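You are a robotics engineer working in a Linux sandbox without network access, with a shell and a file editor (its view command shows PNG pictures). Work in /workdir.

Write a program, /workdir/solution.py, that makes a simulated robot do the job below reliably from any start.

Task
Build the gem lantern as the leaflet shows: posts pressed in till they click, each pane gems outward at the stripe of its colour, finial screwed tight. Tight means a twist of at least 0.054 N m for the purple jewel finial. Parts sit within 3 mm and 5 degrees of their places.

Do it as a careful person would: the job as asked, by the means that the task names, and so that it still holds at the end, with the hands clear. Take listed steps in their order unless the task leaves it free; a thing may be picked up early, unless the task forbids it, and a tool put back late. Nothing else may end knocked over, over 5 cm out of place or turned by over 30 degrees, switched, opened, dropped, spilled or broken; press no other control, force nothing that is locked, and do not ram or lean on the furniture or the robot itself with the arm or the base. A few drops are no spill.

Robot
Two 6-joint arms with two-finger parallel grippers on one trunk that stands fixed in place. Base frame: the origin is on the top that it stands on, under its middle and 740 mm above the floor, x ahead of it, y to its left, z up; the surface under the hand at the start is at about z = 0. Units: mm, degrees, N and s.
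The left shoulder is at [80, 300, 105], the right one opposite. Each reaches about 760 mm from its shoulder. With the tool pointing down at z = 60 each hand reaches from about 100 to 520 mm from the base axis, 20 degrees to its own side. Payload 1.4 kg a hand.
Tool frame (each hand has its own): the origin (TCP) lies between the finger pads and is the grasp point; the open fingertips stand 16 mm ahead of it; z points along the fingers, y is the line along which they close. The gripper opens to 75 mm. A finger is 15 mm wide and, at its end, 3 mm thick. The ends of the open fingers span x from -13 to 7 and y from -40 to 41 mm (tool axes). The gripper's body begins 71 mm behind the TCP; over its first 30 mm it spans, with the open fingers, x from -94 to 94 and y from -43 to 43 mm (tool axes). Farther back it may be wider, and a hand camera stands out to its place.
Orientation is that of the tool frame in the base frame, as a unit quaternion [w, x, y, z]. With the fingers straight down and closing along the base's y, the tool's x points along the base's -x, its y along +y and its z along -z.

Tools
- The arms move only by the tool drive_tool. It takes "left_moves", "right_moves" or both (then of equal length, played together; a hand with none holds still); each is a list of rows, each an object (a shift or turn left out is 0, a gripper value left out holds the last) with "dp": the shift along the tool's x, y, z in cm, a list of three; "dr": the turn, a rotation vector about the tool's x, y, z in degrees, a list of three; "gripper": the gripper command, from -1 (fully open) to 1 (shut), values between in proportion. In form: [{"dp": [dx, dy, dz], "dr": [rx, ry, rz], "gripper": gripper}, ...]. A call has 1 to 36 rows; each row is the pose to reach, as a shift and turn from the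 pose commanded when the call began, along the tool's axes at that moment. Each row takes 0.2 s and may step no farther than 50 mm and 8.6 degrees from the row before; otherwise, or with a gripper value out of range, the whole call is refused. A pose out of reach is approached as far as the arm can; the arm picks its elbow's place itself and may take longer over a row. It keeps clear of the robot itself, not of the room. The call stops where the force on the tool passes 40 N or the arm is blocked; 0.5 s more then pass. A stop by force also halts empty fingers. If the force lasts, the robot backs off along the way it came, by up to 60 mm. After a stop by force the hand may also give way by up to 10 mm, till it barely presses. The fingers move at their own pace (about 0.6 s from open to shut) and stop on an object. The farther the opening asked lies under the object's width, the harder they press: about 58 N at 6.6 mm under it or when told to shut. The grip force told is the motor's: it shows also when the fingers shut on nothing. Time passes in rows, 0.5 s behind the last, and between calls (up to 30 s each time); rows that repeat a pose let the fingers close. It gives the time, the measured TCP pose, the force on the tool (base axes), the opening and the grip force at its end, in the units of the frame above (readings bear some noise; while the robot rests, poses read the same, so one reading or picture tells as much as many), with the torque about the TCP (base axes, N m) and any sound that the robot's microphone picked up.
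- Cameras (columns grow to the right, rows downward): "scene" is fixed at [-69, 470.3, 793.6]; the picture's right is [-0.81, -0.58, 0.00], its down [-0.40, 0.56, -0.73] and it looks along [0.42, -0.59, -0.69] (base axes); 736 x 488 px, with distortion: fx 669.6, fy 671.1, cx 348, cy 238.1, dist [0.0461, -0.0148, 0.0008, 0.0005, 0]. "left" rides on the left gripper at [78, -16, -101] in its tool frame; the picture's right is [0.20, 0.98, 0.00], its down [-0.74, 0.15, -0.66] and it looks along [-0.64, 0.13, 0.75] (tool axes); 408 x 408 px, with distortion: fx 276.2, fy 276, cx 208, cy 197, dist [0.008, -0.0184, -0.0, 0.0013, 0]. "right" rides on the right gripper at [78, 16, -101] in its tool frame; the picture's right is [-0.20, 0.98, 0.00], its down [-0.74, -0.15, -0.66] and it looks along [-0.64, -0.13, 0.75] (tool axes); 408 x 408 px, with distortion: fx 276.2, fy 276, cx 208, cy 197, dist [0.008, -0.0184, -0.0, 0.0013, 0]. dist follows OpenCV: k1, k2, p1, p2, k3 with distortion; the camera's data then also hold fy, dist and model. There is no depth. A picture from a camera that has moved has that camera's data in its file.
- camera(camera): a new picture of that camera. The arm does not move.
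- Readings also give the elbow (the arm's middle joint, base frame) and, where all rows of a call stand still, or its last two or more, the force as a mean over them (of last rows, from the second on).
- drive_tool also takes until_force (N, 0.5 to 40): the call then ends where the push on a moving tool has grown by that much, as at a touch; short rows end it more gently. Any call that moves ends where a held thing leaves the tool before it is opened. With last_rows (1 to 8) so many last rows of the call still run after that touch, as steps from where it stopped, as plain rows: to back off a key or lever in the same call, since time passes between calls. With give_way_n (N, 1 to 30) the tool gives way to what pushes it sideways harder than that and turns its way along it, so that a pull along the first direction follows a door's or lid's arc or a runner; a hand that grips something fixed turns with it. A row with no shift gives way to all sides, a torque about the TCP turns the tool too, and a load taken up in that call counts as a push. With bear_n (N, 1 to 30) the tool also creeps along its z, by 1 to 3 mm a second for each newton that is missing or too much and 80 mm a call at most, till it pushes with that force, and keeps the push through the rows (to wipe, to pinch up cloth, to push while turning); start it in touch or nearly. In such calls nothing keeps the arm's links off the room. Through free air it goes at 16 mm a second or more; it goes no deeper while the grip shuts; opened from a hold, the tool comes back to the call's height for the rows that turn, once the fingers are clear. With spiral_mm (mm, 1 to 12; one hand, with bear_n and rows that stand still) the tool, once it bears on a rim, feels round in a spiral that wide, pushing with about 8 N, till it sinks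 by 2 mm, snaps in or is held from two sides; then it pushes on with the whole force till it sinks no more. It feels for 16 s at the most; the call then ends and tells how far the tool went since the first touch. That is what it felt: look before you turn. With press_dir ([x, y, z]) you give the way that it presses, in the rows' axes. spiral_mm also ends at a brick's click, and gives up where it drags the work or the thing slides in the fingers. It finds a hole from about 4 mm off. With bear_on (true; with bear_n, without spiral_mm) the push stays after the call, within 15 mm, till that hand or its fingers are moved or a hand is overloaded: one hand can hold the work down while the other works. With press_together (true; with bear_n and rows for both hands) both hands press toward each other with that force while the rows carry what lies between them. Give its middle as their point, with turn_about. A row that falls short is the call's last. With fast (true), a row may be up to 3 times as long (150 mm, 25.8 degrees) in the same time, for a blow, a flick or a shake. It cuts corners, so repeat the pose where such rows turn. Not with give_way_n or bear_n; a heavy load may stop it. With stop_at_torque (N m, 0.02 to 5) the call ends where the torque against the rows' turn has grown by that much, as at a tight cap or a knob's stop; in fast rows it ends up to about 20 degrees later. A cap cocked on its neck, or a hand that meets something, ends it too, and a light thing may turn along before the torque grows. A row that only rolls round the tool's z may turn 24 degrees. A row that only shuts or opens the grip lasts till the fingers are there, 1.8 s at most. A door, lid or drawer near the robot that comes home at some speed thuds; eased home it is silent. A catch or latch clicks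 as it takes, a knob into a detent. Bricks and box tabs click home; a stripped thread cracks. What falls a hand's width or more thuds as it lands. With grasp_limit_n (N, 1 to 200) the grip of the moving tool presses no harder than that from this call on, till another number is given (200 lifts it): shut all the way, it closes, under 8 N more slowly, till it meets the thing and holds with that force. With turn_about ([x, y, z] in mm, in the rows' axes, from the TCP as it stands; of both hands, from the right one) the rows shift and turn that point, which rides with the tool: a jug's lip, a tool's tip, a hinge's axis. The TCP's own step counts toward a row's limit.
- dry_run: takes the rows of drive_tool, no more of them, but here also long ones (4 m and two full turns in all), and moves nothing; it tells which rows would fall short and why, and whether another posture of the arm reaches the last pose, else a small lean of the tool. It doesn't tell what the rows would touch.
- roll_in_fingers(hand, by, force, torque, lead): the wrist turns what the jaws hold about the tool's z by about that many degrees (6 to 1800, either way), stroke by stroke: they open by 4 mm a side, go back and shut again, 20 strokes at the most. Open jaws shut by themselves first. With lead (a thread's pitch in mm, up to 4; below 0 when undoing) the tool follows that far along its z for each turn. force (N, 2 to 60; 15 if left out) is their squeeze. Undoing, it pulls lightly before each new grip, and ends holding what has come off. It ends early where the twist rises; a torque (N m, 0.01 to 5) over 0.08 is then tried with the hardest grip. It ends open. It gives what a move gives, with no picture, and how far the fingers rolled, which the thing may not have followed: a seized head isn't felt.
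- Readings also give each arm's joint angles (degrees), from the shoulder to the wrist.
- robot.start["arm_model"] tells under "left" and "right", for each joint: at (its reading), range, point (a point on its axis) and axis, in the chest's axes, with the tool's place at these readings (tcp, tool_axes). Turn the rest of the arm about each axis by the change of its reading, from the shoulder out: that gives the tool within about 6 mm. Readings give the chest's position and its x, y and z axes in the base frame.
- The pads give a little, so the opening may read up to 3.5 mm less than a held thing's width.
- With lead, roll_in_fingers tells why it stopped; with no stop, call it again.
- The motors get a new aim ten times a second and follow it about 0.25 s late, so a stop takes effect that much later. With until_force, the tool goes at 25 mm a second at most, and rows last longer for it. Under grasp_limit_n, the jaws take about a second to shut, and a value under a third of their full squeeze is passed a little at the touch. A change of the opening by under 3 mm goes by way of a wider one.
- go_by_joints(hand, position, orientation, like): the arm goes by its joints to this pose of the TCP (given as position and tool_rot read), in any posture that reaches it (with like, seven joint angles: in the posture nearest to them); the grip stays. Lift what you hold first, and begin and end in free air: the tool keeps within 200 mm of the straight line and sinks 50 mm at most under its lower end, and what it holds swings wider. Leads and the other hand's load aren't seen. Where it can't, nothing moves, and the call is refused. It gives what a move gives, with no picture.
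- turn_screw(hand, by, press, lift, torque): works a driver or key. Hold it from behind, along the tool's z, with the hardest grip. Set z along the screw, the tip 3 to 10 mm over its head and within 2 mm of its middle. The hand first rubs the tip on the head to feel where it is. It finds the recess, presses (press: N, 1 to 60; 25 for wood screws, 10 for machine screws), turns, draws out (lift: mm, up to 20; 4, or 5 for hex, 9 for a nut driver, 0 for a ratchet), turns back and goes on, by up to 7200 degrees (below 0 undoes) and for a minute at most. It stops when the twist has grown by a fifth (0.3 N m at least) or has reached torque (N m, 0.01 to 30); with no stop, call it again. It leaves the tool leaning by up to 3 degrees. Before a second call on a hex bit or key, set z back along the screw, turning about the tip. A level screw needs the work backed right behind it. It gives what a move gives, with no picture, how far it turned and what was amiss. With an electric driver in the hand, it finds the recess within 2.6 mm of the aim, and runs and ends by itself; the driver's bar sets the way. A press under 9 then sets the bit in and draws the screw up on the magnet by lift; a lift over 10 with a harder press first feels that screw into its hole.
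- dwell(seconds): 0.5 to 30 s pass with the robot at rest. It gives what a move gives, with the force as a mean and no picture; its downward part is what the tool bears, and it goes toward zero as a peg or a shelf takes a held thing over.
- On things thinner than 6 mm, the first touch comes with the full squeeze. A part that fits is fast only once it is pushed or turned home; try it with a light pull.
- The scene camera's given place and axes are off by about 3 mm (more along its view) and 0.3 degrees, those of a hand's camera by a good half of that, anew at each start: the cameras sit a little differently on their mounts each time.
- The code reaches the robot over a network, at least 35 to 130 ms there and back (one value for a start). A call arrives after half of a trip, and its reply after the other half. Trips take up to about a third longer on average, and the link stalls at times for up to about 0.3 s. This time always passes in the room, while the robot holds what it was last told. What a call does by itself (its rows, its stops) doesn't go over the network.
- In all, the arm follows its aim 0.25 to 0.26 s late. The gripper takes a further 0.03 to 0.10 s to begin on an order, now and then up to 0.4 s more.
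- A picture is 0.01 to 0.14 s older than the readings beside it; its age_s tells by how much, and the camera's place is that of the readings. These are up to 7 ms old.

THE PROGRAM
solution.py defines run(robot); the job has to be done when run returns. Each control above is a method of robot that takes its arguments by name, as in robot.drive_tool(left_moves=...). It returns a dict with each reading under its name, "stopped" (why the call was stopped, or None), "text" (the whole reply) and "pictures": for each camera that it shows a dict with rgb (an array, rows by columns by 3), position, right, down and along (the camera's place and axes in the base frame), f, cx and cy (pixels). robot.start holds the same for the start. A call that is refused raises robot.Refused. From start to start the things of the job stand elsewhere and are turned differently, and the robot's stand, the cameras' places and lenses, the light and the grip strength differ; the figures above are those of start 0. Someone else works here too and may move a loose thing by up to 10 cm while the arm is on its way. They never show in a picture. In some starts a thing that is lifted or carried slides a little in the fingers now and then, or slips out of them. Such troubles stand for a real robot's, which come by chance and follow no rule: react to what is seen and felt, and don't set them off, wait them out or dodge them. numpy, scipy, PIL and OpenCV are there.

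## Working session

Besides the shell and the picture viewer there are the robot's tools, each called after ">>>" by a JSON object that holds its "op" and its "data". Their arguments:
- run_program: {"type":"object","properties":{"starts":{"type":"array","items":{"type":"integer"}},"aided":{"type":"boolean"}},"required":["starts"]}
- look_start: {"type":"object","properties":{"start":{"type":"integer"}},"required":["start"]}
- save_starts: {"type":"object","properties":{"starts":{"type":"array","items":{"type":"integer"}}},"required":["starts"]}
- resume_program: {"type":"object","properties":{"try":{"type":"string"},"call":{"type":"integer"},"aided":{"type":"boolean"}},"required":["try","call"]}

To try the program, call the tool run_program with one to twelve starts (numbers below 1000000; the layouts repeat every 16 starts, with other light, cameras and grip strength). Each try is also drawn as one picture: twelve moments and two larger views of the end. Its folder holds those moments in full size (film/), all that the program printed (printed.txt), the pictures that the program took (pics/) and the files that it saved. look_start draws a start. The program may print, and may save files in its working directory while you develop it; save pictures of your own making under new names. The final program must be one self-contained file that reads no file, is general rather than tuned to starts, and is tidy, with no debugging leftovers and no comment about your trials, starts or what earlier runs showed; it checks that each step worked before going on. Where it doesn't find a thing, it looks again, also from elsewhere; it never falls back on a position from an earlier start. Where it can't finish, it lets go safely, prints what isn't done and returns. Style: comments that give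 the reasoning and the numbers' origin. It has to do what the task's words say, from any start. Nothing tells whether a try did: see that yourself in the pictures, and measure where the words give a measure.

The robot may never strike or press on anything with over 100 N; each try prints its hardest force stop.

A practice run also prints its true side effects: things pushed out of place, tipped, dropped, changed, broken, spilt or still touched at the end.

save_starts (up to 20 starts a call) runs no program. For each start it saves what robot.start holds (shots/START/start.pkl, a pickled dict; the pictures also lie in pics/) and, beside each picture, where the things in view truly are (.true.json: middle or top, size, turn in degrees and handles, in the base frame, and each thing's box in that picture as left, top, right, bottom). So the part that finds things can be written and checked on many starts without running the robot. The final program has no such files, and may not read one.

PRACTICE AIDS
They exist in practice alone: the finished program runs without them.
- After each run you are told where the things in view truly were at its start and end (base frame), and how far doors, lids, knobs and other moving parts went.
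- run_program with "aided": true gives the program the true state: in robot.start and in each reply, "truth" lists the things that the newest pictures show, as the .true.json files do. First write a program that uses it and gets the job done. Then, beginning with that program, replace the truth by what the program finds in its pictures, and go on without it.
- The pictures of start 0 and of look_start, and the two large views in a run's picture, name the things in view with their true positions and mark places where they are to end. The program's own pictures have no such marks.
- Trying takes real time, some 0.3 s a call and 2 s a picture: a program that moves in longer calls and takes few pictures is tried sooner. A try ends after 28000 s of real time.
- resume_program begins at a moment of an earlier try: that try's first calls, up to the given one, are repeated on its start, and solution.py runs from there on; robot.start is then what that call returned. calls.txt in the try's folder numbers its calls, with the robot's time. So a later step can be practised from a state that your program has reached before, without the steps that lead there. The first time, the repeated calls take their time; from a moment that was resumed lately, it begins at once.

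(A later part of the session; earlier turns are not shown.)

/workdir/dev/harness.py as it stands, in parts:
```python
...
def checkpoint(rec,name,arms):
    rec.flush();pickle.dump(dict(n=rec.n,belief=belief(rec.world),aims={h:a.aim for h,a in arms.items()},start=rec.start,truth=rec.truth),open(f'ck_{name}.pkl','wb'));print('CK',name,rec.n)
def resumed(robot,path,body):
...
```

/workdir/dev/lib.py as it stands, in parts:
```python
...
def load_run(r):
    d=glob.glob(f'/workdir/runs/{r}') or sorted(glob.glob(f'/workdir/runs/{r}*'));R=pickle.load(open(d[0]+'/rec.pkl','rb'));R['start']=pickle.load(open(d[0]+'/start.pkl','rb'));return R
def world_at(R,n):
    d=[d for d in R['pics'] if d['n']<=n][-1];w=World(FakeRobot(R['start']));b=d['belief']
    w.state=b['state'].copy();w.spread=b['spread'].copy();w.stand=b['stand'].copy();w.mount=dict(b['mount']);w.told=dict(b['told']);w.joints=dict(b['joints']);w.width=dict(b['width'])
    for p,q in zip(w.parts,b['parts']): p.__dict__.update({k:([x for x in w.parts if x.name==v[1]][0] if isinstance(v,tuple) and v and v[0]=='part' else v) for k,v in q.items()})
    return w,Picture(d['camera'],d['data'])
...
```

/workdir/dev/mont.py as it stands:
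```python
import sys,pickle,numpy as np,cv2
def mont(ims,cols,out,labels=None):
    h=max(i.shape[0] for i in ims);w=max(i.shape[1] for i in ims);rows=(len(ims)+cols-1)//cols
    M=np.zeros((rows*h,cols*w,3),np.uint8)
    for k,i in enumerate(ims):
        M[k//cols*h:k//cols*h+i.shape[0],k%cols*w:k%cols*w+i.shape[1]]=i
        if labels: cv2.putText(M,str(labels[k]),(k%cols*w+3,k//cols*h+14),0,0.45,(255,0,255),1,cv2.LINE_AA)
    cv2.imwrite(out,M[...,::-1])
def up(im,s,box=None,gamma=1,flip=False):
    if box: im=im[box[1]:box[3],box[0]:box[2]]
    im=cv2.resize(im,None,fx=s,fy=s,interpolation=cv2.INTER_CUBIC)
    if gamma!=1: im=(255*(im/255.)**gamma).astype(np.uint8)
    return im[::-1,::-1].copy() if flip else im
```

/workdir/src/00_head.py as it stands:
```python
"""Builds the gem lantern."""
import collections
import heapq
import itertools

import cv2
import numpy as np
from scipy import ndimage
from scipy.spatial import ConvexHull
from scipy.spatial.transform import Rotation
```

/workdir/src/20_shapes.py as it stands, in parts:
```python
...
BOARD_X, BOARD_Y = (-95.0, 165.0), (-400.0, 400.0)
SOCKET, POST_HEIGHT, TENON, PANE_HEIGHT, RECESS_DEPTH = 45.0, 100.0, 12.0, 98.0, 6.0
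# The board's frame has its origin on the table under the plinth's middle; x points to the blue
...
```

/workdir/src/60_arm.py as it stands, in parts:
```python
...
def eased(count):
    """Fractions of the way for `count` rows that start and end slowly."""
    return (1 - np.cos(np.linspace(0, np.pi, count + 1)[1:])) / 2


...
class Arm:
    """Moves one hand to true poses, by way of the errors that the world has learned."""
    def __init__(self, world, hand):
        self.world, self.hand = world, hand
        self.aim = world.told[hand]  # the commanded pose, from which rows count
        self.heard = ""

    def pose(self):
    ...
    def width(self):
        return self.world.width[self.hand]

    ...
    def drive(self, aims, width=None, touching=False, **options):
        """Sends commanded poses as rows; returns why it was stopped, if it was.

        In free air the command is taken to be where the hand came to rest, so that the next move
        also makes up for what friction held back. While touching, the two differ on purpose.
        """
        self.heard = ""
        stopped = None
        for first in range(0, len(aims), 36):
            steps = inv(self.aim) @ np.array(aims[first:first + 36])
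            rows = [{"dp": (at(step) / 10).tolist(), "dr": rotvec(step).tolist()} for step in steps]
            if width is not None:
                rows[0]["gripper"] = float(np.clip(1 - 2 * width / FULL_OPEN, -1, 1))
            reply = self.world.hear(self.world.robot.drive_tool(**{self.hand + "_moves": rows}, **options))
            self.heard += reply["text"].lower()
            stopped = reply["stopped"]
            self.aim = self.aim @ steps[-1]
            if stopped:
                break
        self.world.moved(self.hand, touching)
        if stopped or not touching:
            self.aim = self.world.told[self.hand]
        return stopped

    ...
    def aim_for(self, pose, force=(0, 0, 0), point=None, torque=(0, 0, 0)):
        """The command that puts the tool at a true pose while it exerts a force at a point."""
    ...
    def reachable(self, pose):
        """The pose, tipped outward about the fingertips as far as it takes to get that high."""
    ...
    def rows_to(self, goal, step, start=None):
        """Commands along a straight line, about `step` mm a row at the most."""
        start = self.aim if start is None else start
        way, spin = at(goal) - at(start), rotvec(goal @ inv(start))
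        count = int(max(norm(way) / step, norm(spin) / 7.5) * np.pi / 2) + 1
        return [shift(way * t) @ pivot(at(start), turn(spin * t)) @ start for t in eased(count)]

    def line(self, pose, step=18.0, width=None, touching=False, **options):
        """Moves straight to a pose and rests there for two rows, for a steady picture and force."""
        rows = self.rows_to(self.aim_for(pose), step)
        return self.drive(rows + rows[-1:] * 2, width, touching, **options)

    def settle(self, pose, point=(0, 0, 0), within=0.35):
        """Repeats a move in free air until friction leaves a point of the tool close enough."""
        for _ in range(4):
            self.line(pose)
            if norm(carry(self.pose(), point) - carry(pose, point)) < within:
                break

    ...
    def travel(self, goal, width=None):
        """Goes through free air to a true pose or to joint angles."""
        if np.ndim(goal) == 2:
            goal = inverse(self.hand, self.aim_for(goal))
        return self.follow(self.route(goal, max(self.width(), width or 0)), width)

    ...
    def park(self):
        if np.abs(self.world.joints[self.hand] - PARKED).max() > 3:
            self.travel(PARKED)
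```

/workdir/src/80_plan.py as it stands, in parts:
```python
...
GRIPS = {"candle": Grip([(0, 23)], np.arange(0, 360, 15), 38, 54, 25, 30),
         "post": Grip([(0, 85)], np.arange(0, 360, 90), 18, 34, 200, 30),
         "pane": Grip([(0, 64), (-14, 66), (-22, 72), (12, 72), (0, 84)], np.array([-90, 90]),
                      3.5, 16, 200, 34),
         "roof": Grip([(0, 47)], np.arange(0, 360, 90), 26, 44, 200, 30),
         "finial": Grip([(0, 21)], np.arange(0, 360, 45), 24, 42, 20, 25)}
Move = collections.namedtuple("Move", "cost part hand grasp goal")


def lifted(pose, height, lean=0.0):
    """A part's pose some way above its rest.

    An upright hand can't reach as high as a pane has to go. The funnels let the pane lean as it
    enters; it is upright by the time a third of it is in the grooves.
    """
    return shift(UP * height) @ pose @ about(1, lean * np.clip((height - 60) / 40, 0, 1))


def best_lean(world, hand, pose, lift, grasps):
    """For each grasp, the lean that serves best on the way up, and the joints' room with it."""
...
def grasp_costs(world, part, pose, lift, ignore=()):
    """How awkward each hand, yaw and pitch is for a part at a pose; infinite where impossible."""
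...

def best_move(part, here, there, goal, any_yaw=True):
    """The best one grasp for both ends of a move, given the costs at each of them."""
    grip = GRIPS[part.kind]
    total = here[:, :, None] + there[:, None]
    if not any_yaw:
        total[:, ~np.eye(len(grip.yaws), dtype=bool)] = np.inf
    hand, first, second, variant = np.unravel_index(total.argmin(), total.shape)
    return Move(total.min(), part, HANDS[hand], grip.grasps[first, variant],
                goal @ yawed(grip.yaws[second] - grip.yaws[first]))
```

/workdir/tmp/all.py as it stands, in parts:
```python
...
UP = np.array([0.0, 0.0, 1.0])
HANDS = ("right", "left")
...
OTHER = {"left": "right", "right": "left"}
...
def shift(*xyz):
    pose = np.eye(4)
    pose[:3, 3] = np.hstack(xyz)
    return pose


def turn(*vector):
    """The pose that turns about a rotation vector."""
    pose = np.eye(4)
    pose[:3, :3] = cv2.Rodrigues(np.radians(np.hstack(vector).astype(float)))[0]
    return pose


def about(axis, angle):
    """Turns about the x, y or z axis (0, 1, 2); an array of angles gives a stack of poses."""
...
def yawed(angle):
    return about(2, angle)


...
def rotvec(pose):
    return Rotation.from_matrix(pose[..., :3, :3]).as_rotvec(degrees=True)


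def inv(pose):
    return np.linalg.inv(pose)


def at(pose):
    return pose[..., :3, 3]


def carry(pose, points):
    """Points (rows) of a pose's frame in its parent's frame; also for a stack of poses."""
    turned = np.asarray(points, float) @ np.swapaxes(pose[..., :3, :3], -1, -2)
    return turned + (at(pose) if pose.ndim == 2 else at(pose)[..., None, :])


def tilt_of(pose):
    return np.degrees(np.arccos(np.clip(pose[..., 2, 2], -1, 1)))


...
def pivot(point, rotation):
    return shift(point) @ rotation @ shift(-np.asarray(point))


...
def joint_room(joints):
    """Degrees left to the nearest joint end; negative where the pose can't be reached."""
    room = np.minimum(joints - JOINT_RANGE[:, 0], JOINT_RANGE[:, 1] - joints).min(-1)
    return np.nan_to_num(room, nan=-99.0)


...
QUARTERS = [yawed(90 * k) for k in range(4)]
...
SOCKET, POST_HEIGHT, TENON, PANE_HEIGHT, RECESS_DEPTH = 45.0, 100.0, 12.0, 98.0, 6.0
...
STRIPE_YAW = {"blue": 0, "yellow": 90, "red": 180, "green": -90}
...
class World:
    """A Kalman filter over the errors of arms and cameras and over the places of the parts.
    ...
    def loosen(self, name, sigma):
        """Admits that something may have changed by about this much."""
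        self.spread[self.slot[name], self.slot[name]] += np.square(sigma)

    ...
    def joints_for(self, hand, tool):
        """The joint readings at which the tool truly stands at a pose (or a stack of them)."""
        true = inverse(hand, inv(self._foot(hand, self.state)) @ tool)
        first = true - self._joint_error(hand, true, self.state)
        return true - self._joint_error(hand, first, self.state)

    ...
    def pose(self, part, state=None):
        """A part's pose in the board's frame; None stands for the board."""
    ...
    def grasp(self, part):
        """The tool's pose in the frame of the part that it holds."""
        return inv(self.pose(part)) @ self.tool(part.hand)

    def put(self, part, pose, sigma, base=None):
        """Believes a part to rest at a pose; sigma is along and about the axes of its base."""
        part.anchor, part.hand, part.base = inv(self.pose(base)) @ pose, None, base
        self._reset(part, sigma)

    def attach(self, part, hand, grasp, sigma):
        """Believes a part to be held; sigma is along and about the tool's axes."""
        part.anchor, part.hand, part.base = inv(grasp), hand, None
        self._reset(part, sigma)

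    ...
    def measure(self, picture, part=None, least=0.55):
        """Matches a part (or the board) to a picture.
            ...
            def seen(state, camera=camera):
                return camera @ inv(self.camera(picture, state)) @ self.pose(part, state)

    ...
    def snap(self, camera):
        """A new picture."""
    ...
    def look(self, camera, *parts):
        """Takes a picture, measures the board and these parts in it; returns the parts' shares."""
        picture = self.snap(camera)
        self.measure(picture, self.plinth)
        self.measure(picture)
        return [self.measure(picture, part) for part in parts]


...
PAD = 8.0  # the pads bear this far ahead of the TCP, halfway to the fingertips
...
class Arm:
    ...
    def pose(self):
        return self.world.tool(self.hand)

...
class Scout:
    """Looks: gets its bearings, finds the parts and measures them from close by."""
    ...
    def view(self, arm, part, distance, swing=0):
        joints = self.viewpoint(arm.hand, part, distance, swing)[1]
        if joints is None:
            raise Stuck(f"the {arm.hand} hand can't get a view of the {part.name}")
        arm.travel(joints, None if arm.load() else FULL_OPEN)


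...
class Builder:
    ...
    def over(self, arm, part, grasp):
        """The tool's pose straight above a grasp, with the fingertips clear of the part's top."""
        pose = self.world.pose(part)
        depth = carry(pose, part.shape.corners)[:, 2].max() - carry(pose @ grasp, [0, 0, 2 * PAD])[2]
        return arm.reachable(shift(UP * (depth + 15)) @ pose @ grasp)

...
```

```bash
cd /workdir/dev; cat > t8.py <<'E'
from lib import *
for run,ns in (('008',(29,31,33,35,41,47)),('009',(30,32,33)),('010',(56,)),('011',(46,))):
  R=load_run(run)
  for n in ns:
    w,p=world_at(R,n);post=w.posts[0];G=w.grasp(post);P0=w.pose(post)
    w.loosen(post,[3,.3,3,.5,3,.5]);sh=w.measure(p,post)
    d=[d for d in R['pics'] if d['n']==n][0]
    t=[t['centre'] for t in d['truth'] or [] if 'post' in t['name'] and t['centre'][2]!=70]
    print(run,n,p.camera,sh and round(sh,2),'pad in post',carry(G,[0,0,8]),'->',carry(w.grasp(post),[0,0,8]),'%.2f'%(180-tilt_of(w.grasp(post))),np.sqrt(np.diag(w.spread)[w.slot[post]])[[0,2,4]],'mid',carry(P0,[0,0,44])+[310,45,0],t)
E
python t8.py
```

```text
008 29 left 0.92 pad in post [-0.44 -0.11 84.81] -> [-0.52 -0.32 85.05] 14.69 [0.79 1.02 0.43] mid [261.22 210.28  71.37] [[261.0, 210.0, 71.0]]
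008 31 left 0.97 pad in post [-0.48  0.08 84.83] -> [-0.5   0.08 85.17] 14.83 [0.78 1.02 0.42] mid [261.76 209.44  99.71] [[262.0, 209.0, 99.0]]
008 33 left 0.95 pad in post [-0.54  0.02 84.82] -> [-0.47 -0.85 84.73] 14.64 [0.75 0.99 0.34] mid [353.8    2.35 107.67] [[353.0, 2.0, 107.0]]
008 35 right 0.99 pad in post [-0.44 -1.09 84.86] -> [-0.59 -0.82 89.24] 16.52 [0.57 0.67 0.41] mid [369.52  28.06 104.67] [[371.0, 31.0, 100.0]]
008 41 right 0.96 pad in post [-0.42 -1.07 84.95] -> [-0.74 -1.07 86.02] 16.45 [0.55 0.64 0.42] mid [361.69  13.44  91.93] [[366.0, 18.0, 89.0]]
008 47 right 0.92 pad in post [-0.36 -1.14 85.  ] -> [-0.67 -1.14 85.94] 16.28 [0.55 0.64 0.43] mid [360.86  11.3   91.87] [[365.0, 17.0, 89.0]]
009 30 left 0.94 pad in post [-0.42  0.09 83.94] -> [-0.59  1.42 84.93] 14.99 [0.8  1.04 0.44] mid [260.82 211.18 101.52] []
009 32 left 0.96 pad in post [-0.5   0.07 83.92] -> [-0.62  0.94 84.61] 15.01 [0.77 1.01 0.36] mid [353.64   1.31 106.73] []
009 33 scene None pad in post [-0.5   0.07 83.92] -> [-0.5   0.07 83.92] 14.67 [3.04 3.05 3.01] mid [353.67   1.3  106.72] []
010 56 left 0.92 pad in post [-0.48  0.04 83.9 ] -> [-0.38 -0.3  83.56] 14.69 [0.78 1.01 0.36] mid [351.44   5.19  90.95] []
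011 46 left 0.91 pad in post [-0.5   0.18 83.95] -> [-0.63  1.03 84.24] 15.12 [0.79 1.02 0.4 ] mid [355.39   0.89  78.5 ] []
```

```bash
cd /workdir; python - <<'E'
s=open('src/60_arm.py').read()
s=s.replace('''        self.heard = ""
        stopped = None''','''        stopped = None''').replace('self.heard += reply["text"].lower()','self.heard += str(reply.get("heard", ""))')
open('src/60_arm.py','w').write(s)
s=open('src/80_plan.py').read()
s=s.replace('''Move = collections.namedtuple("Move", "cost part hand grasp goal")
''','''# A place for a part: its pose relative to a base part, and from how high above it is entered.
Spot = collections.namedtuple("Spot", "base pose lift")
Move = collections.namedtuple("Move", "cost hand grasp spot")
SLOT_LIFT = POST_HEIGHT + 8
''')
a=s.index('def best_move')
s=s[:a]+'''def best_move(part, here, there, spot, any_yaw):
    """The best one grasp for both ends of a move, given the costs at each of them."""
    grip = GRIPS[part.kind]
    total = here[:, :, None] + there[:, None]
    if not any_yaw:
        total[:, ~np.eye(len(grip.yaws), dtype=bool)] = np.inf
    hand, first, second, variant = np.unravel_index(total.argmin(), total.shape)
    return Move(total.min(), HANDS[hand], grip.grasps[first, variant],
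                spot._replace(pose=spot.pose @ yawed(grip.yaws[second] - grip.yaws[first])))


def plan(world, part, goal, stops):
    """The cheapest chain of moves to a goal; the part may be set down at the stops on its way."""
    regrasp = 3.0  # cost of setting the part down and taking it anew
    spots = [goal, *stops]

    @functools.cache
    def costs_at(k):
        return grasp_costs(world, part, world.pose(spots[k].base) @ spots[k].pose, spots[k].lift)

    order = itertools.count()
    queue = [(0.0, next(order), None, [])]
    done = set()
    while queue:
        total, _, here, moves = heapq.heappop(queue)
        if here == 0:
            return moves
        if here in done:
            continue
        done.add(here)
        costs = costs_at(here) if moves else grasp_costs(world, part, world.pose(part), lift_of(part))
        for k, spot in enumerate(spots):
            symmetric = part.kind != "pane" and tilt_of(spot.pose) < 1
            move = best_move(part, costs, costs_at(k), spot, symmetric)
            if np.isfinite(move.cost):
                heapq.heappush(queue, (total + move.cost + regrasp * (k > 0), next(order), k, moves + [move]))
            if k == 0 and move.cost < regrasp + 1:
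                break
    return None


'''
s=s.replace('''def lifted(''','''def lift_of(part):
    """How far a part has to rise from where it is now."""
    return SLOT_LIFT if part.kind == "pane" and part.base else GRIPS[part.kind].lift


def lifted(''')
open('src/80_plan.py','w').write(s)
s=open('src/00_head.py').read()
s=s.replace('import heapq\n','import functools\nimport heapq\n')
open('src/00_head.py','w').write(s)
E
cat > src/85_handle.py <<'E'
# ---------------------------------------------------------------- picking and placing

class Lost(Exception):
    """A part isn't where it was believed to be."""


class Transfer:
    """One hand takes one part to one spot."""

    def __init__(self, world, arm, part, move):
        self.world, self.arm, self.part = world, arm, part
        self.grasp, self.spot, self.grip = move.grasp, move.spot, GRIPS[part.kind]
        self.held_width = None

    def goal(self):
        return self.world.pose(self.spot.base) @ self.spot.pose

    def run(self):
        self.pick()
        getattr(self, "seat_" + self.part.kind)()
        self.release()

    def over(self, grasp):
        """The tool's pose straight above a grasp, with the fingertips clear of the part's top."""
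        pose = self.world.pose(self.part)
        top = carry(pose, self.part.shape.corners)[:, 2].max()
        depth = top - carry(pose @ grasp, [0, 0, 2 * PAD])[2]
        return self.arm.reachable(shift(UP * (depth + 12)) @ pose @ grasp)

    def pick(self):
        world, arm, part = self.world, self.arm, self.part
        arm.travel(self.over(self.grasp), self.grip.opening)
        world.look(arm.hand, part)
        arm.line(self.over(self.grasp))
        arm.line(world.pose(part) @ self.grasp, 10)
        world.look(arm.hand, part)
        arm.settle(world.pose(part) @ self.grasp, within=1.0)
        rest, lift = world.pose(part), lift_of(part)
        arm.grip(0, self.grip.squeeze, touching=True, rows=6)
        self.held_width = arm.width()
        if abs(self.held_width - self.grip.width) > 4:
            raise Lost
        # Flat pads set the part's place between them; along them it stays where it was seen.
        error = inv(arm.pose()) @ rest @ self.grasp
        error = shift(at(error) * [1, 0, 1]) @ turn(rotvec(error) * [0, 1, 0])
        world.attach(part, arm.hand, self.grasp @ inv(error), [0.6, 0.3, 0.6, 0.5, 0.8, 0.7])
        lean = best_lean(world, arm.hand, rest, lift, world.grasp(part))[0]
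        self.bring([lifted(rest, lift * t, lean) for t in eased(int(lift / 6) + 4)])

    def bring(self, poses, touching=False):
        """Leads the held part through poses, one to a row."""
        grasp = self.world.grasp(self.part)
        aims = [self.arm.aim_for(pose @ grasp) for pose in poses]
        self.arm.drive(self.arm.rows_to(aims[0], 6) + aims[1:] + aims[-1:] * 2, touching=touching)

    def hover(self, pose, *others):
        """Carries the part to a pose and looks how it sits in the fingers now."""
        world, arm = self.world, self.arm
        arm.travel(arm.reachable(pose @ world.grasp(self.part)))
        world.loosen(self.part, [0.7, 0.1, 1.0, 0.1, 1.0, 0.1])
        world.look(arm.hand, *others, self.part)
        world.look("scene", self.part)

    def height(self):
        """How far the part is above its goal."""
        return at(self.world.pose(self.part))[2] - at(self.goal())[2]

    def lower(self, height, aside=(0, 0)):
        """Lowers the part gently; tells whether it got there without meeting anything."""
        pose = shift(aside, height) @ self.goal() @ self.world.grasp(self.part)
        self.arm.line(pose, 3, touching=True)
        print("     lower", height, inv(self.goal())[:3] @ self.world.pose(self.part)[:, 3], self.arm.force())
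        return self.height() - height + self.arm.force()[2] / 3 < 3.5

    def align(self, height, aside=(0, 0)):
        grasp = self.world.grasp(self.part)
        self.arm.settle(shift(aside, height) @ self.goal() @ grasp, at(inv(grasp)), 0.7)

    def press(self, force):
        """Pushes the part straight down with a force, from where it touches."""
        arm = self.arm
        pose = lifted(self.goal(), min(self.height(), 2)) @ self.world.grasp(self.part)
        rows = arm.rows_to(arm.aim_for(pose, -force * UP, at(self.goal())), 3)
        arm.drive(rows + rows[-1:] * 2 + arm.rows_to(arm.aim_for(pose), 4, rows[-1]), touching=True)

    def seat_candle(self):
        self.hover(lifted(self.goal(), RECESS_DEPTH + 14))
        self.align(RECESS_DEPTH + 4)
        self.world.look(self.arm.hand, self.part)
        self.align(RECESS_DEPTH + 3)
        for height in (4, 2, 0, -2, -4):
            if not self.lower(height):
                break

    def seat_post(self):
        arm = self.arm
        self.hover(lifted(self.goal(), TENON + 12))
        arm.heard = ""
        for attempt in range(4):
            self.align(TENON + 3)
            if self.lower(TENON - 3.5) and self.lower(TENON - 8):
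                break
            self.align(TENON + 3)
            arm.drive([arm.aim] * 3, bear_n=4, spiral_mm=4,
                      press_dir=(-arm.pose()[2, :3]).tolist())
            if self.height() < TENON - 5:
                break
        self.lower(0.5)
        for force in (8, 14, 22):
            if "snap" not in arm.heard:
                self.press(force)

    def seat_pane(self):
        world, arm = self.world, self.arm
        lean = best_lean(world, arm.hand, self.goal(), SLOT_LIFT, world.grasp(self.part))[0]
        self.hover(lifted(self.goal(), SLOT_LIFT + 3, lean))

        def cornered(side, height, tip, outward):
            corner = [0, side * 39.5, 0]
            return (lifted(self.goal(), height, lean) @ shift(0, side * outward, 0)
                    @ pivot(corner, about(0, -side * tip)))

        grasp = world.grasp(self.part)
        side = max((-1, 1), key=lambda side: joint_room(
            world.joints_for(arm.hand, cornered(side, 104, 6, -2.5) @ grasp)))
        arm.settle(cornered(side, 104, 6, -2.5) @ grasp, at(inv(grasp)), 0.8)
        keys = np.array([(104, 6, -2.5), (96, 6, -2.5), (96, 6, 4), (95, 0, 4), (84, 0, 0)])
        steps = np.linspace(0, 4, 17)
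        self.bring([cornered(side, *(np.interp(t, range(5), key) for key in keys.T)) for t in steps], True)
        print("     in", inv(self.goal())[:3] @ self.world.pose(self.part)[:, 3], self.arm.force())
        world.look(arm.hand, self.part)
        self.bring([lifted(self.goal(), 84 - 80 * t, lean) for t in eased(18)], True)
        for height in (1, -1, -3):
            if not self.lower(height):
                break

    def release(self):
        world, arm, part = self.world, self.arm, self.part
        grasp = world.grasp(part)
        arm.grip(self.grip.opening)
        world.put(part, self.goal(), [0.7, 0.7, 1, 0.7, 0.7, 1], self.spot.base)
        arm.line(self.over(grasp), 10)
        world.look(arm.hand, part)


class Builder:
    def __init__(self, robot):
        self.world = World(robot)
        self.arms = {hand: Arm(self.world, hand) for hand in HANDS}
        self.scout = Scout(self.world, self.arms)

    def install(self, part, goal, stops=()):
        while True:
            moves = plan(self.world, part, goal, stops)
            print("PLAN", part.name, [(m.hand, round(m.cost, 1), round(180 - tilt_of(m.grasp))) for m in moves])
            self.arms[OTHER[moves[0].hand]].park()
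            Transfer(self.world, self.arms[moves[0].hand], part, moves[0]).run()
            if len(moves) == 1:
                part.built = True
                return


E
cat > solution.py <<'E'
import sys; sys.path.insert(0,'/workdir/dev')
from harness import *
from sol import *
def body(rec,B):
    w=B.world
    def ck(n): B.arms['left'].drive([B.arms['left'].aim]);checkpoint(rec,n,B.arms)
    B.install(w.candle,Spot(w.plinth,shift(0,0,-RECESS_DEPTH),30))
    for post,q in zip(w.posts,(3,2,0,1)): B.install(post,Spot(w.plinth,QUARTERS[q]@shift(45,45,0),30))
    ck('posts')
    slot={c:Spot(w.plinth,yawed(y)@shift(45,0,0),SLOT_LIFT) for c,y in STRIPE_YAW.items()}
    for c in ('yellow','blue','green','red'):
        stops=[s._replace(pose=s.pose@yawed(f)) for k,s in slot.items() if not w.panes[k].built for f in (0,180) if (k,f)!=(c,0)]
        B.install(w.panes[c],slot[c],stops)
    ck('panes')
def run(robot): resumed(robot,'008*/ck_a.pkl',body)
E
```

```text
(no output)
```

>>> {"op": "resume_program", "data": {"try": "008_start5", "call": 18, "aided": true}}

```text
start 5: the program ran to its end; ended at 396 s after 210 calls; force stops 0; side effects: none; picture: runs/012_start5/film.png
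truly, at the start (base frame, mm): battery candle middle [300.0, -109.0, 38.0], turned 178.0 degrees; blue gem pane middle [403.0, 355.0, 58.0], turned -90.0 degrees; yellow gem pane middle [403.0, 235.0, 58.0], turned -90.0 degrees; green gem pane middle [403.0, -145.0, 58.0], turned -90.0 degrees; red gem pane middle [403.0, -265.0, 58.0], turned -90.0 degrees; black lantern roof middle [277.0, -227.0, 40.0], turned 93.0 degrees; grooved corner post middle [260.0, 360.0, 70.0], turned -90.0 degrees; grooved corner post middle [260.0, 310.0, 70.0], turned -90.0 degrees; grooved corner post middle [260.0, 260.0, 70.0], turned -90.0 degrees; grooved corner post middle [260.0, 210.0, 70.0], turned -90.0 degrees; purple jewel finial middle [314.0, -338.0, 25.0], turned -116.0 degrees; lantern project board middle [345.0, 45.0, 16.0], turned -90.0 degrees; black lantern plinth middle [310.0, 45.0, 21.0], turned -90.0 degrees; white washing basket middle [415.0, 590.0, 30.0], turned -90.0 degrees; pink t-shirt middle [314.0, 585.0, 36.0], its own corners (two of the hem, then the upper outer ends) [[307.0, 649.0, 5.0], [294.0, 617.0, 6.0], [333.0, 507.0, 5.0], [282.0, 663.0, 6.0]], the middle of its top edge [346.0, 644.0, 37.0], 20% lying open; gem lantern leaflet middle [614.0, 45.0, 133.0], turned -86.0 degrees
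truly, at the end (base frame, mm): battery candle middle [310.0, 46.0, 54.0], turned -150.0 degrees; blue gem pane middle [356.0, 45.0, 82.0], turned 90.0 degrees; yellow gem pane middle [310.0, 91.0, 82.0], turned -180.0 degrees; green gem pane middle [310.0, -1.0, 82.0], turned 0.0 degrees; red gem pane middle [264.0, 46.0, 82.0], turned -90.0 degrees; black lantern roof middle [277.0, -227.0, 40.0], turned 93.0 degrees; grooved corner post middle [265.0, 90.0, 77.0], turned -180.0 degrees; grooved corner post middle [355.0, 90.0, 77.0], turned -90.0 degrees; grooved corner post middle [265.0, 0.0, 77.0], turned 180.0 degrees; grooved corner post middle [355.0, 0.0, 77.0], turned -90.0 degrees; purple jewel finial middle [314.0, -338.0, 25.0], turned -116.0 degrees; black lantern plinth middle [310.0, 45.0, 21.0], turned -90.0 degrees; lantern project board middle [345.0, 45.0, 16.0], turned -90.0 degrees; gem lantern leaflet middle [614.0, 45.0, 133.0], turned -86.0 degrees; pink t-shirt middle [314.0, 585.0, 36.0], its own corners (two of the hem, then the upper outer ends) [[307.0, 649.0, 5.0], [294.0, 617.0, 6.0], [333.0, 507.0, 5.0], [282.0, 663.0, 6.0]], the middle of its top edge [346.0, 644.0, 37.0], 20% lying open; white washing basket middle [415.0, 590.0, 30.0], turned -90.0 degrees
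calls 228 real 453 cpu 6
```

```bash
cd /workdir; grep 'PLAN\|lower \|     in\|heard\|pick>grip\|spiral' runs/012*/out.txt | grep -v '>lower>line.*g[0-9]*  $' | cut -c1-150; cd dev; python show.py 012 $(grep 'PIC.*seat_pane\|PIC.*release' ../runs/012*/out.txt | tail -8 | cut -d' ' -f1) s=1.1 c=4
```

```text
PLAN candle [('right', np.float64(0.6), 0)]
25 R install>pick>grip 6 {'grasp_limit_n': 25} t59 [ 294.9 -101.7   42.7] F [0.3 0.3 0.2] w 36.5 g21  
     lower 4 [0.7 0.3 3.3] [0.5 0.7 0.2]
     lower 2 [0.2 0.8 1.9] [0.  0.6 0.2]
     lower 0 [ 1.   1.  -0.3] [0.3 1.3 0.1]
     lower -2 [ 0.5  0.9 -1.2] [0.1 1.1 2.9]
     lower -4 [ 0.7  0.4 -1.7] [0.  1.1 4.5]
PLAN post 1 [('left', np.float64(0.8), 15)]
55 L install>pick>grip 6 {'grasp_limit_n': 200} t106 [263.6 206.2 118.9] F [ 0.2 -0.2  0.1] w 17.4 g54  
     lower 8.5 [ 0.6 -0.5  8.2] [ 2.  -1.9  0.5]
     lower 4.0 [ 0.1 -0.9  3.6] [ 3.1 -2.8  1.8]
66 L install>seat_post>lower>line 4  t122 [355.7  -4.3 126. ] F [ 3.2 -2.6  5.3] w 17.4 g54  heard: snap
     lower 0.5 [ 0.3 -0.8  2.1] [ 3.2 -2.6  5.3]
PLAN post 2 [('left', np.float64(0.6), 10)]
76 L install>pick>grip 6 {'grasp_limit_n': 200} t137 [259.9 258.8 118.1] F [ 0.4 -0.3  0.7] w 17.0 g54  
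     lower 8.5 [-1.3  0.1 12.9] [ 0.  -0.9 11.3]
90 L install>seat_post 3 {'bear_n': 4, 'spiral_mm': 4, 'press_dir': [0.171395858200608, -0.003580585753380513, 0.9851957364896277]} t159 [265.3  -5.9 
     lower 0.5 [2.9 0.6 1.7] [ 0.5 -0.6  5.6]
PLAN post 3 [('left', np.float64(0.6), 10)]
102 L install>pick>grip 6 {'grasp_limit_n': 200} t176 [260.9 310.5 117.9] F [-0.6 -0.5 -0. ] w 17.2 g54  
     lower 8.5 [1.3 0.7 9.6] [ 0.1 -0.4  0.9]
     lower 4.0 [1.2 0.8 4.5] [ 0.9 -1.1  0.2]
     lower 0.5 [1.5 1.4 2. ] [ 1.6 -1.1  2. ]
112 L install>seat_post>press 6  t191 [354.7  87.7 125. ] F [ 0.8 -2.  -0.7] w 17.2 g54  heard: snap
PLAN post 4 [('left', np.float64(0.5), 10)]
124 L install>pick>grip 6 {'grasp_limit_n': 200} t207 [261.2 360.9 118.3] F [0.2 0.1 0.3] w 17.3 g54  
     lower 8.5 [0.3 0.9 7.6] [ 1.  -1.   0.1]
     lower 4.0 [1.  0.4 2.9] [ 0.7 -0.5  1.7]
132 L install>seat_post>lower>line 4  t220 [264.6  83.3 124.1] F [ 2.6 -1.4  8.1] w 17.3 g54  heard: snap
     lower 0.5 [1.2 0.1 1.5] [ 2.6 -1.4  8.1]
PLAN yellow pane [('left', np.float64(1.2), 10)]
143 L install>pick>grip 6 {'grasp_limit_n': 200} t240 [400.5 216.9  81.5] F [-1.7  0.4  0.1] w 3.5 g54  
     in [-0.4 -0.8 84.1] [0.4 0.2 0.2]
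     lower 1 [ 0.5 -1.   1.3] [ 0.3 -0.1  1.5]
     lower -1 [ 0.  -0.7  0.9] [-0.5  0.8  3.9]
     lower -3 [-0.1 -0.5  0.5] [ 0.3 -0.3  8.7]
PLAN blue pane [('left', np.float64(1.3), 20)]
165 L install>pick>grip 6 {'grasp_limit_n': 200} t278 [401.2 352.1  78.9] F [-0.6 -0.1  0.3] w 3.4 g54  
     in [ 0.3 -0.2 85.1] [-0.1 -0.  -0.3]
     lower 1 [1.2 0.6 3.6] [-0.5 -1.4  2.3]
     lower -1 [1.3 0.4 1.8] [-0.7 -1.7  2.3]
PLAN green pane [('right', np.float64(2.8), 10)]
187 R install>pick>grip 6 {'grasp_limit_n': 200} t325 [ 405.  -139.2   82.7] F [0.4 0.3 1. ] w 3.4 g54  
     in [-1.1 -0.3 84.6] [-0.8 -1.  -0.7]
     lower 1 [ 1.  -1.2 -0.2] [1.5 2.1 0. ]
     lower -1 [ 1.  -0.8 -0.7] [-0.4 -0.5  0.4]
     lower -3 [ 0.9 -0.6 -1.5] [ 0.5 -0.2  3.6]
PLAN red pane [('right', np.float64(1.2), 20)]
211 R install>pick>grip 6 {'grasp_limit_n': 200} t366 [ 402.8 -267.2   82.2] F [-0.2 -0.   0.5] w 3.5 g54  
     in [ 0.8  0.9 83.5] [1.5 1.7 1.6]
     lower 1 [1.3 1.3 1.4] [1.8 2.  4.1]
     lower -1 [1.4 1.2 0.9] [ 0.2 -0.3  5.8]
```

View /workdir/tmp/a.png

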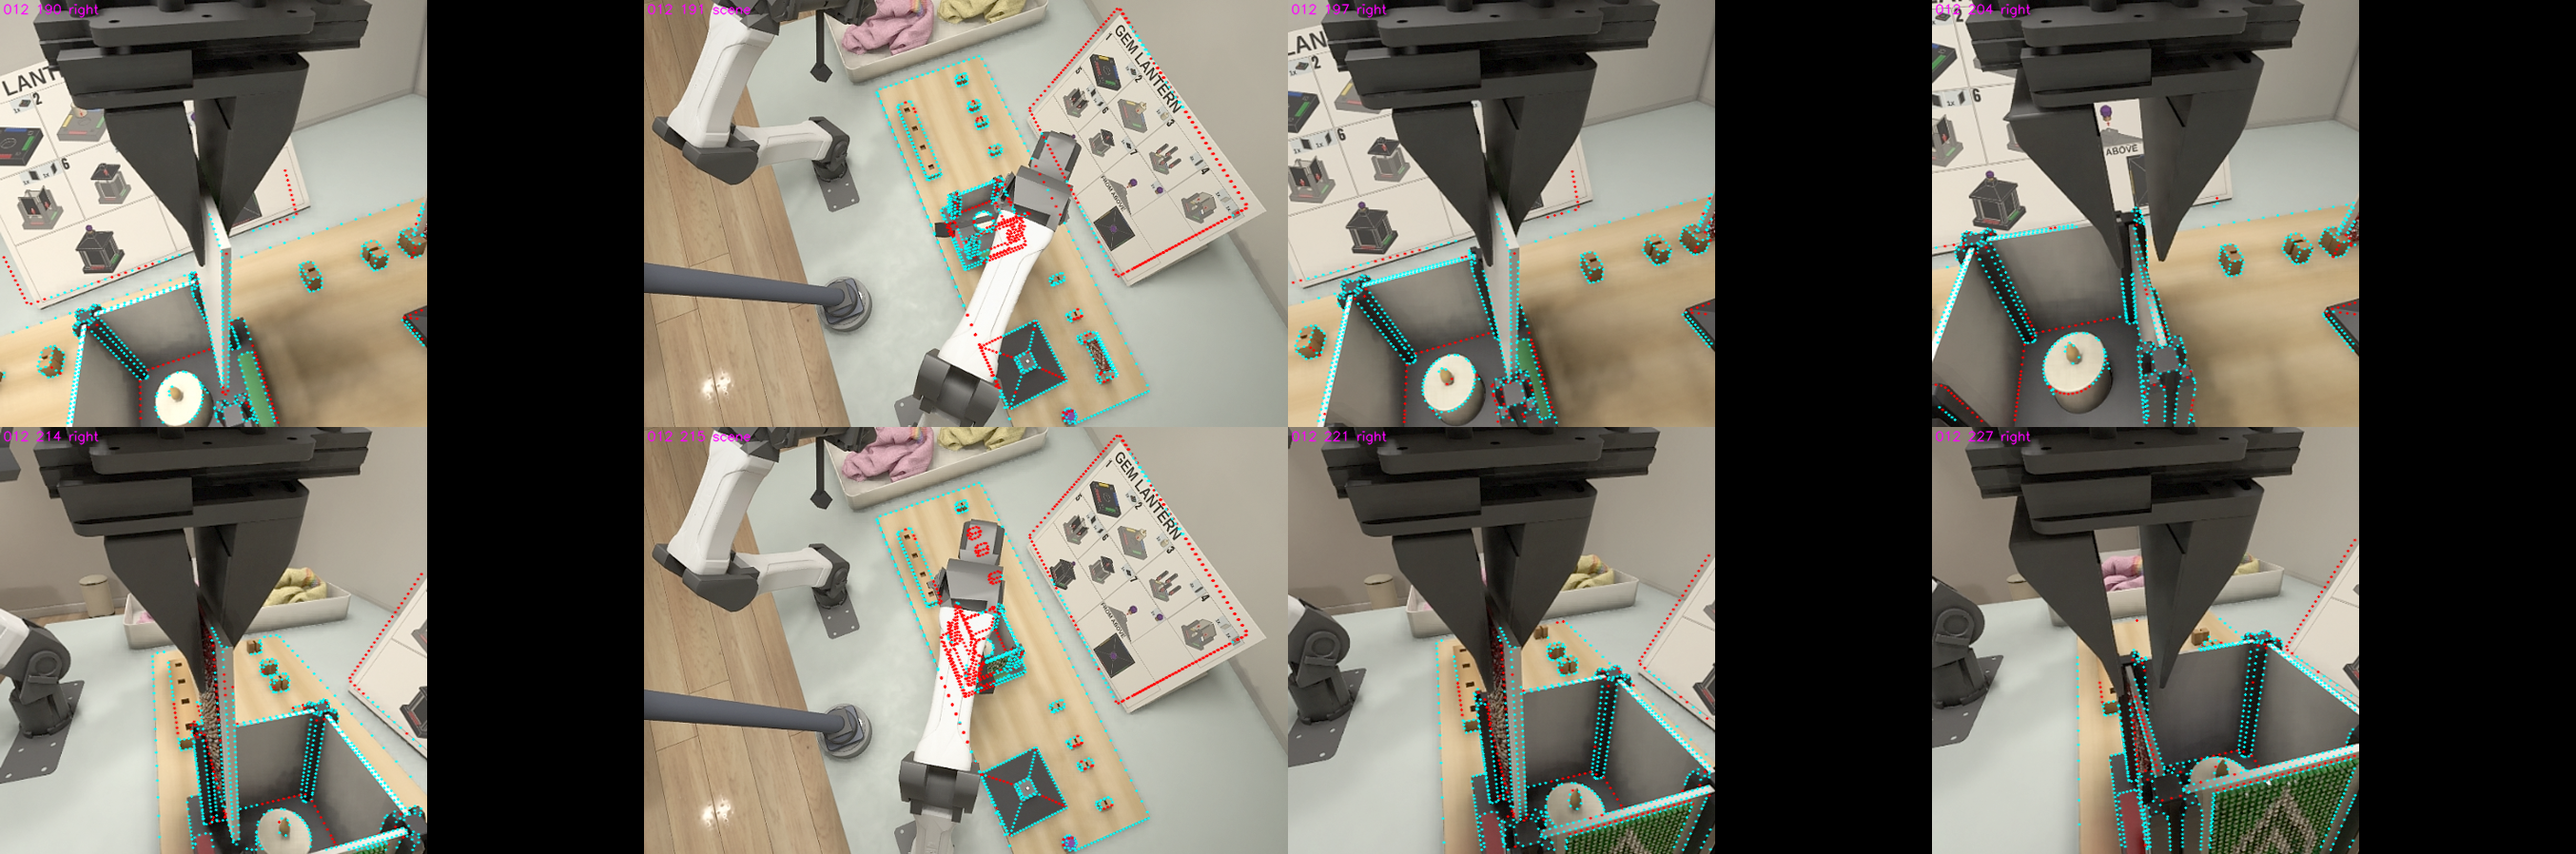

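```bash
cd /workdir; sed -i 's/45.0, 100.0, 12.0, 98.0, 6.0/45.0, 100.0, 12.0, 98.0, 8.0/' src/20_shapes.py; grep CK runs/012*/out.txt
cat > solution.py <<'E'
import sys; sys.path.insert(0,'/workdir/dev')
from harness import *
from sol import *
def body(rec,B):
    w=B.world;R=B.arms['right'];L=B.arms['left']
    for part in (w.roof,w.finial):
        for d,sw in ((90,-50),(80,0),(80,60)):
            B.scout.view(R,part,d,sw);w.look('right',part)
        spot=Spot(None,w.pose(part),30);m=plan(w,part,spot,[])[0];T=Transfer(w,R,part,m);T.pick()
        w.look('right',part)
        R.travel(np.array([62.,-40,95,40,90,0]));w.snap('right')
        for j in ([60.,-38,80,62,90,0],[45.,-30,75,65,70,0],[45.,-30,85,45,110,0]):
            try: L.travel(np.array(j));w.snap('left')
            except Stuck as e: print('!',e)
        L.park();T.hover(lifted(T.goal(),20));T.lower(0);T.release()
def run(robot): resumed(robot,'012*/ck_panes.pkl',body)
E
```

```text
CK posts 136
CK panes 228
```

>>> {"op": "resume_program", "data": {"try": "012_start5", "call": 228, "aided": true}}

```text
start 5: the program ran to its end; ended at 508 s after 63 calls; force stops 0; side effects: none; picture: runs/013_start5/film.png
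truly, at the start (base frame, mm): battery candle middle [300.0, -109.0, 38.0], turned 178.0 degrees; blue gem pane middle [403.0, 355.0, 58.0], turned -90.0 degrees; yellow gem pane middle [403.0, 235.0, 58.0], turned -90.0 degrees; green gem pane middle [403.0, -145.0, 58.0], turned -90.0 degrees; red gem pane middle [403.0, -265.0, 58.0], turned -90.0 degrees; black lantern roof middle [277.0, -227.0, 40.0], turned 93.0 degrees; grooved corner post middle [260.0, 360.0, 70.0], turned -90.0 degrees; grooved corner post middle [260.0, 310.0, 70.0], turned -90.0 degrees; grooved corner post middle [260.0, 260.0, 70.0], turned -90.0 degrees; grooved corner post middle [260.0, 210.0, 70.0], turned -90.0 degrees; purple jewel finial middle [314.0, -338.0, 25.0], turned -116.0 degrees; lantern project board middle [345.0, 45.0, 16.0], turned -90.0 degrees; black lantern plinth middle [310.0, 45.0, 21.0], turned -90.0 degrees; white washing basket middle [415.0, 590.0, 30.0], turned -90.0 degrees; pink t-shirt middle [314.0, 585.0, 36.0], its own corners (two of the hem, then the upper outer ends) [[307.0, 649.0, 5.0], [294.0, 617.0, 6.0], [333.0, 507.0, 5.0], [282.0, 663.0, 6.0]], the middle of its top edge [346.0, 644.0, 37.0], 20% lying open; gem lantern leaflet middle [614.0, 45.0, 133.0], turned -86.0 degrees
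truly, at the end (base frame, mm): battery candle middle [310.0, 46.0, 54.0], turned -150.0 degrees; blue gem pane middle [356.0, 45.0, 82.0], turned 90.0 degrees; yellow gem pane middle [310.0, 91.0, 82.0], turned -180.0 degrees; green gem pane middle [310.0, -1.0, 82.0], turned 0.0 degrees; red gem pane middle [264.0, 46.0, 82.0], turned -90.0 degrees; black lantern roof middle [276.0, -225.0, 40.0], turned 93.0 degrees; grooved corner post middle [265.0, 90.0, 77.0], turned -180.0 degrees; grooved corner post middle [355.0, 90.0, 77.0], turned -90.0 degrees; grooved corner post middle [265.0, 0.0, 77.0], turned 180.0 degrees; grooved corner post middle [355.0, 0.0, 77.0], turned -90.0 degrees; purple jewel finial middle [314.0, -339.0, 25.0], turned -116.0 degrees; pink t-shirt middle [314.0, 585.0, 36.0], its own corners (two of the hem, then the upper outer ends) [[307.0, 649.0, 5.0], [294.0, 617.0, 6.0], [333.0, 507.0, 5.0], [282.0, 663.0, 6.0]], the middle of its top edge [346.0, 644.0, 37.0], 20% lying open; black lantern plinth middle [310.0, 45.0, 21.0], turned -90.0 degrees; lantern project board middle [345.0, 45.0, 16.0], turned -90.0 degrees; white washing basket middle [415.0, 590.0, 30.0], turned -90.0 degrees
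calls 291 real 120 cpu 2
```

```bash
cd /workdir; grep 'pick>grip' runs/013*/out.txt | cut -c1-150; cd dev; python show.py 013 s=1 c=5 raw
```

```text
242 R pick>grip 6 {'grasp_limit_n': 200} t419 [ 276.7 -223.    67.7] F [-0.3 -0.1 -0.1] w 27.4 g54  
273 R pick>grip 6 {'grasp_limit_n': 20} t474 [ 315.4 -342.    36.7] F [-0.1 -0.1 -0.1] w 25.0 g16  
```

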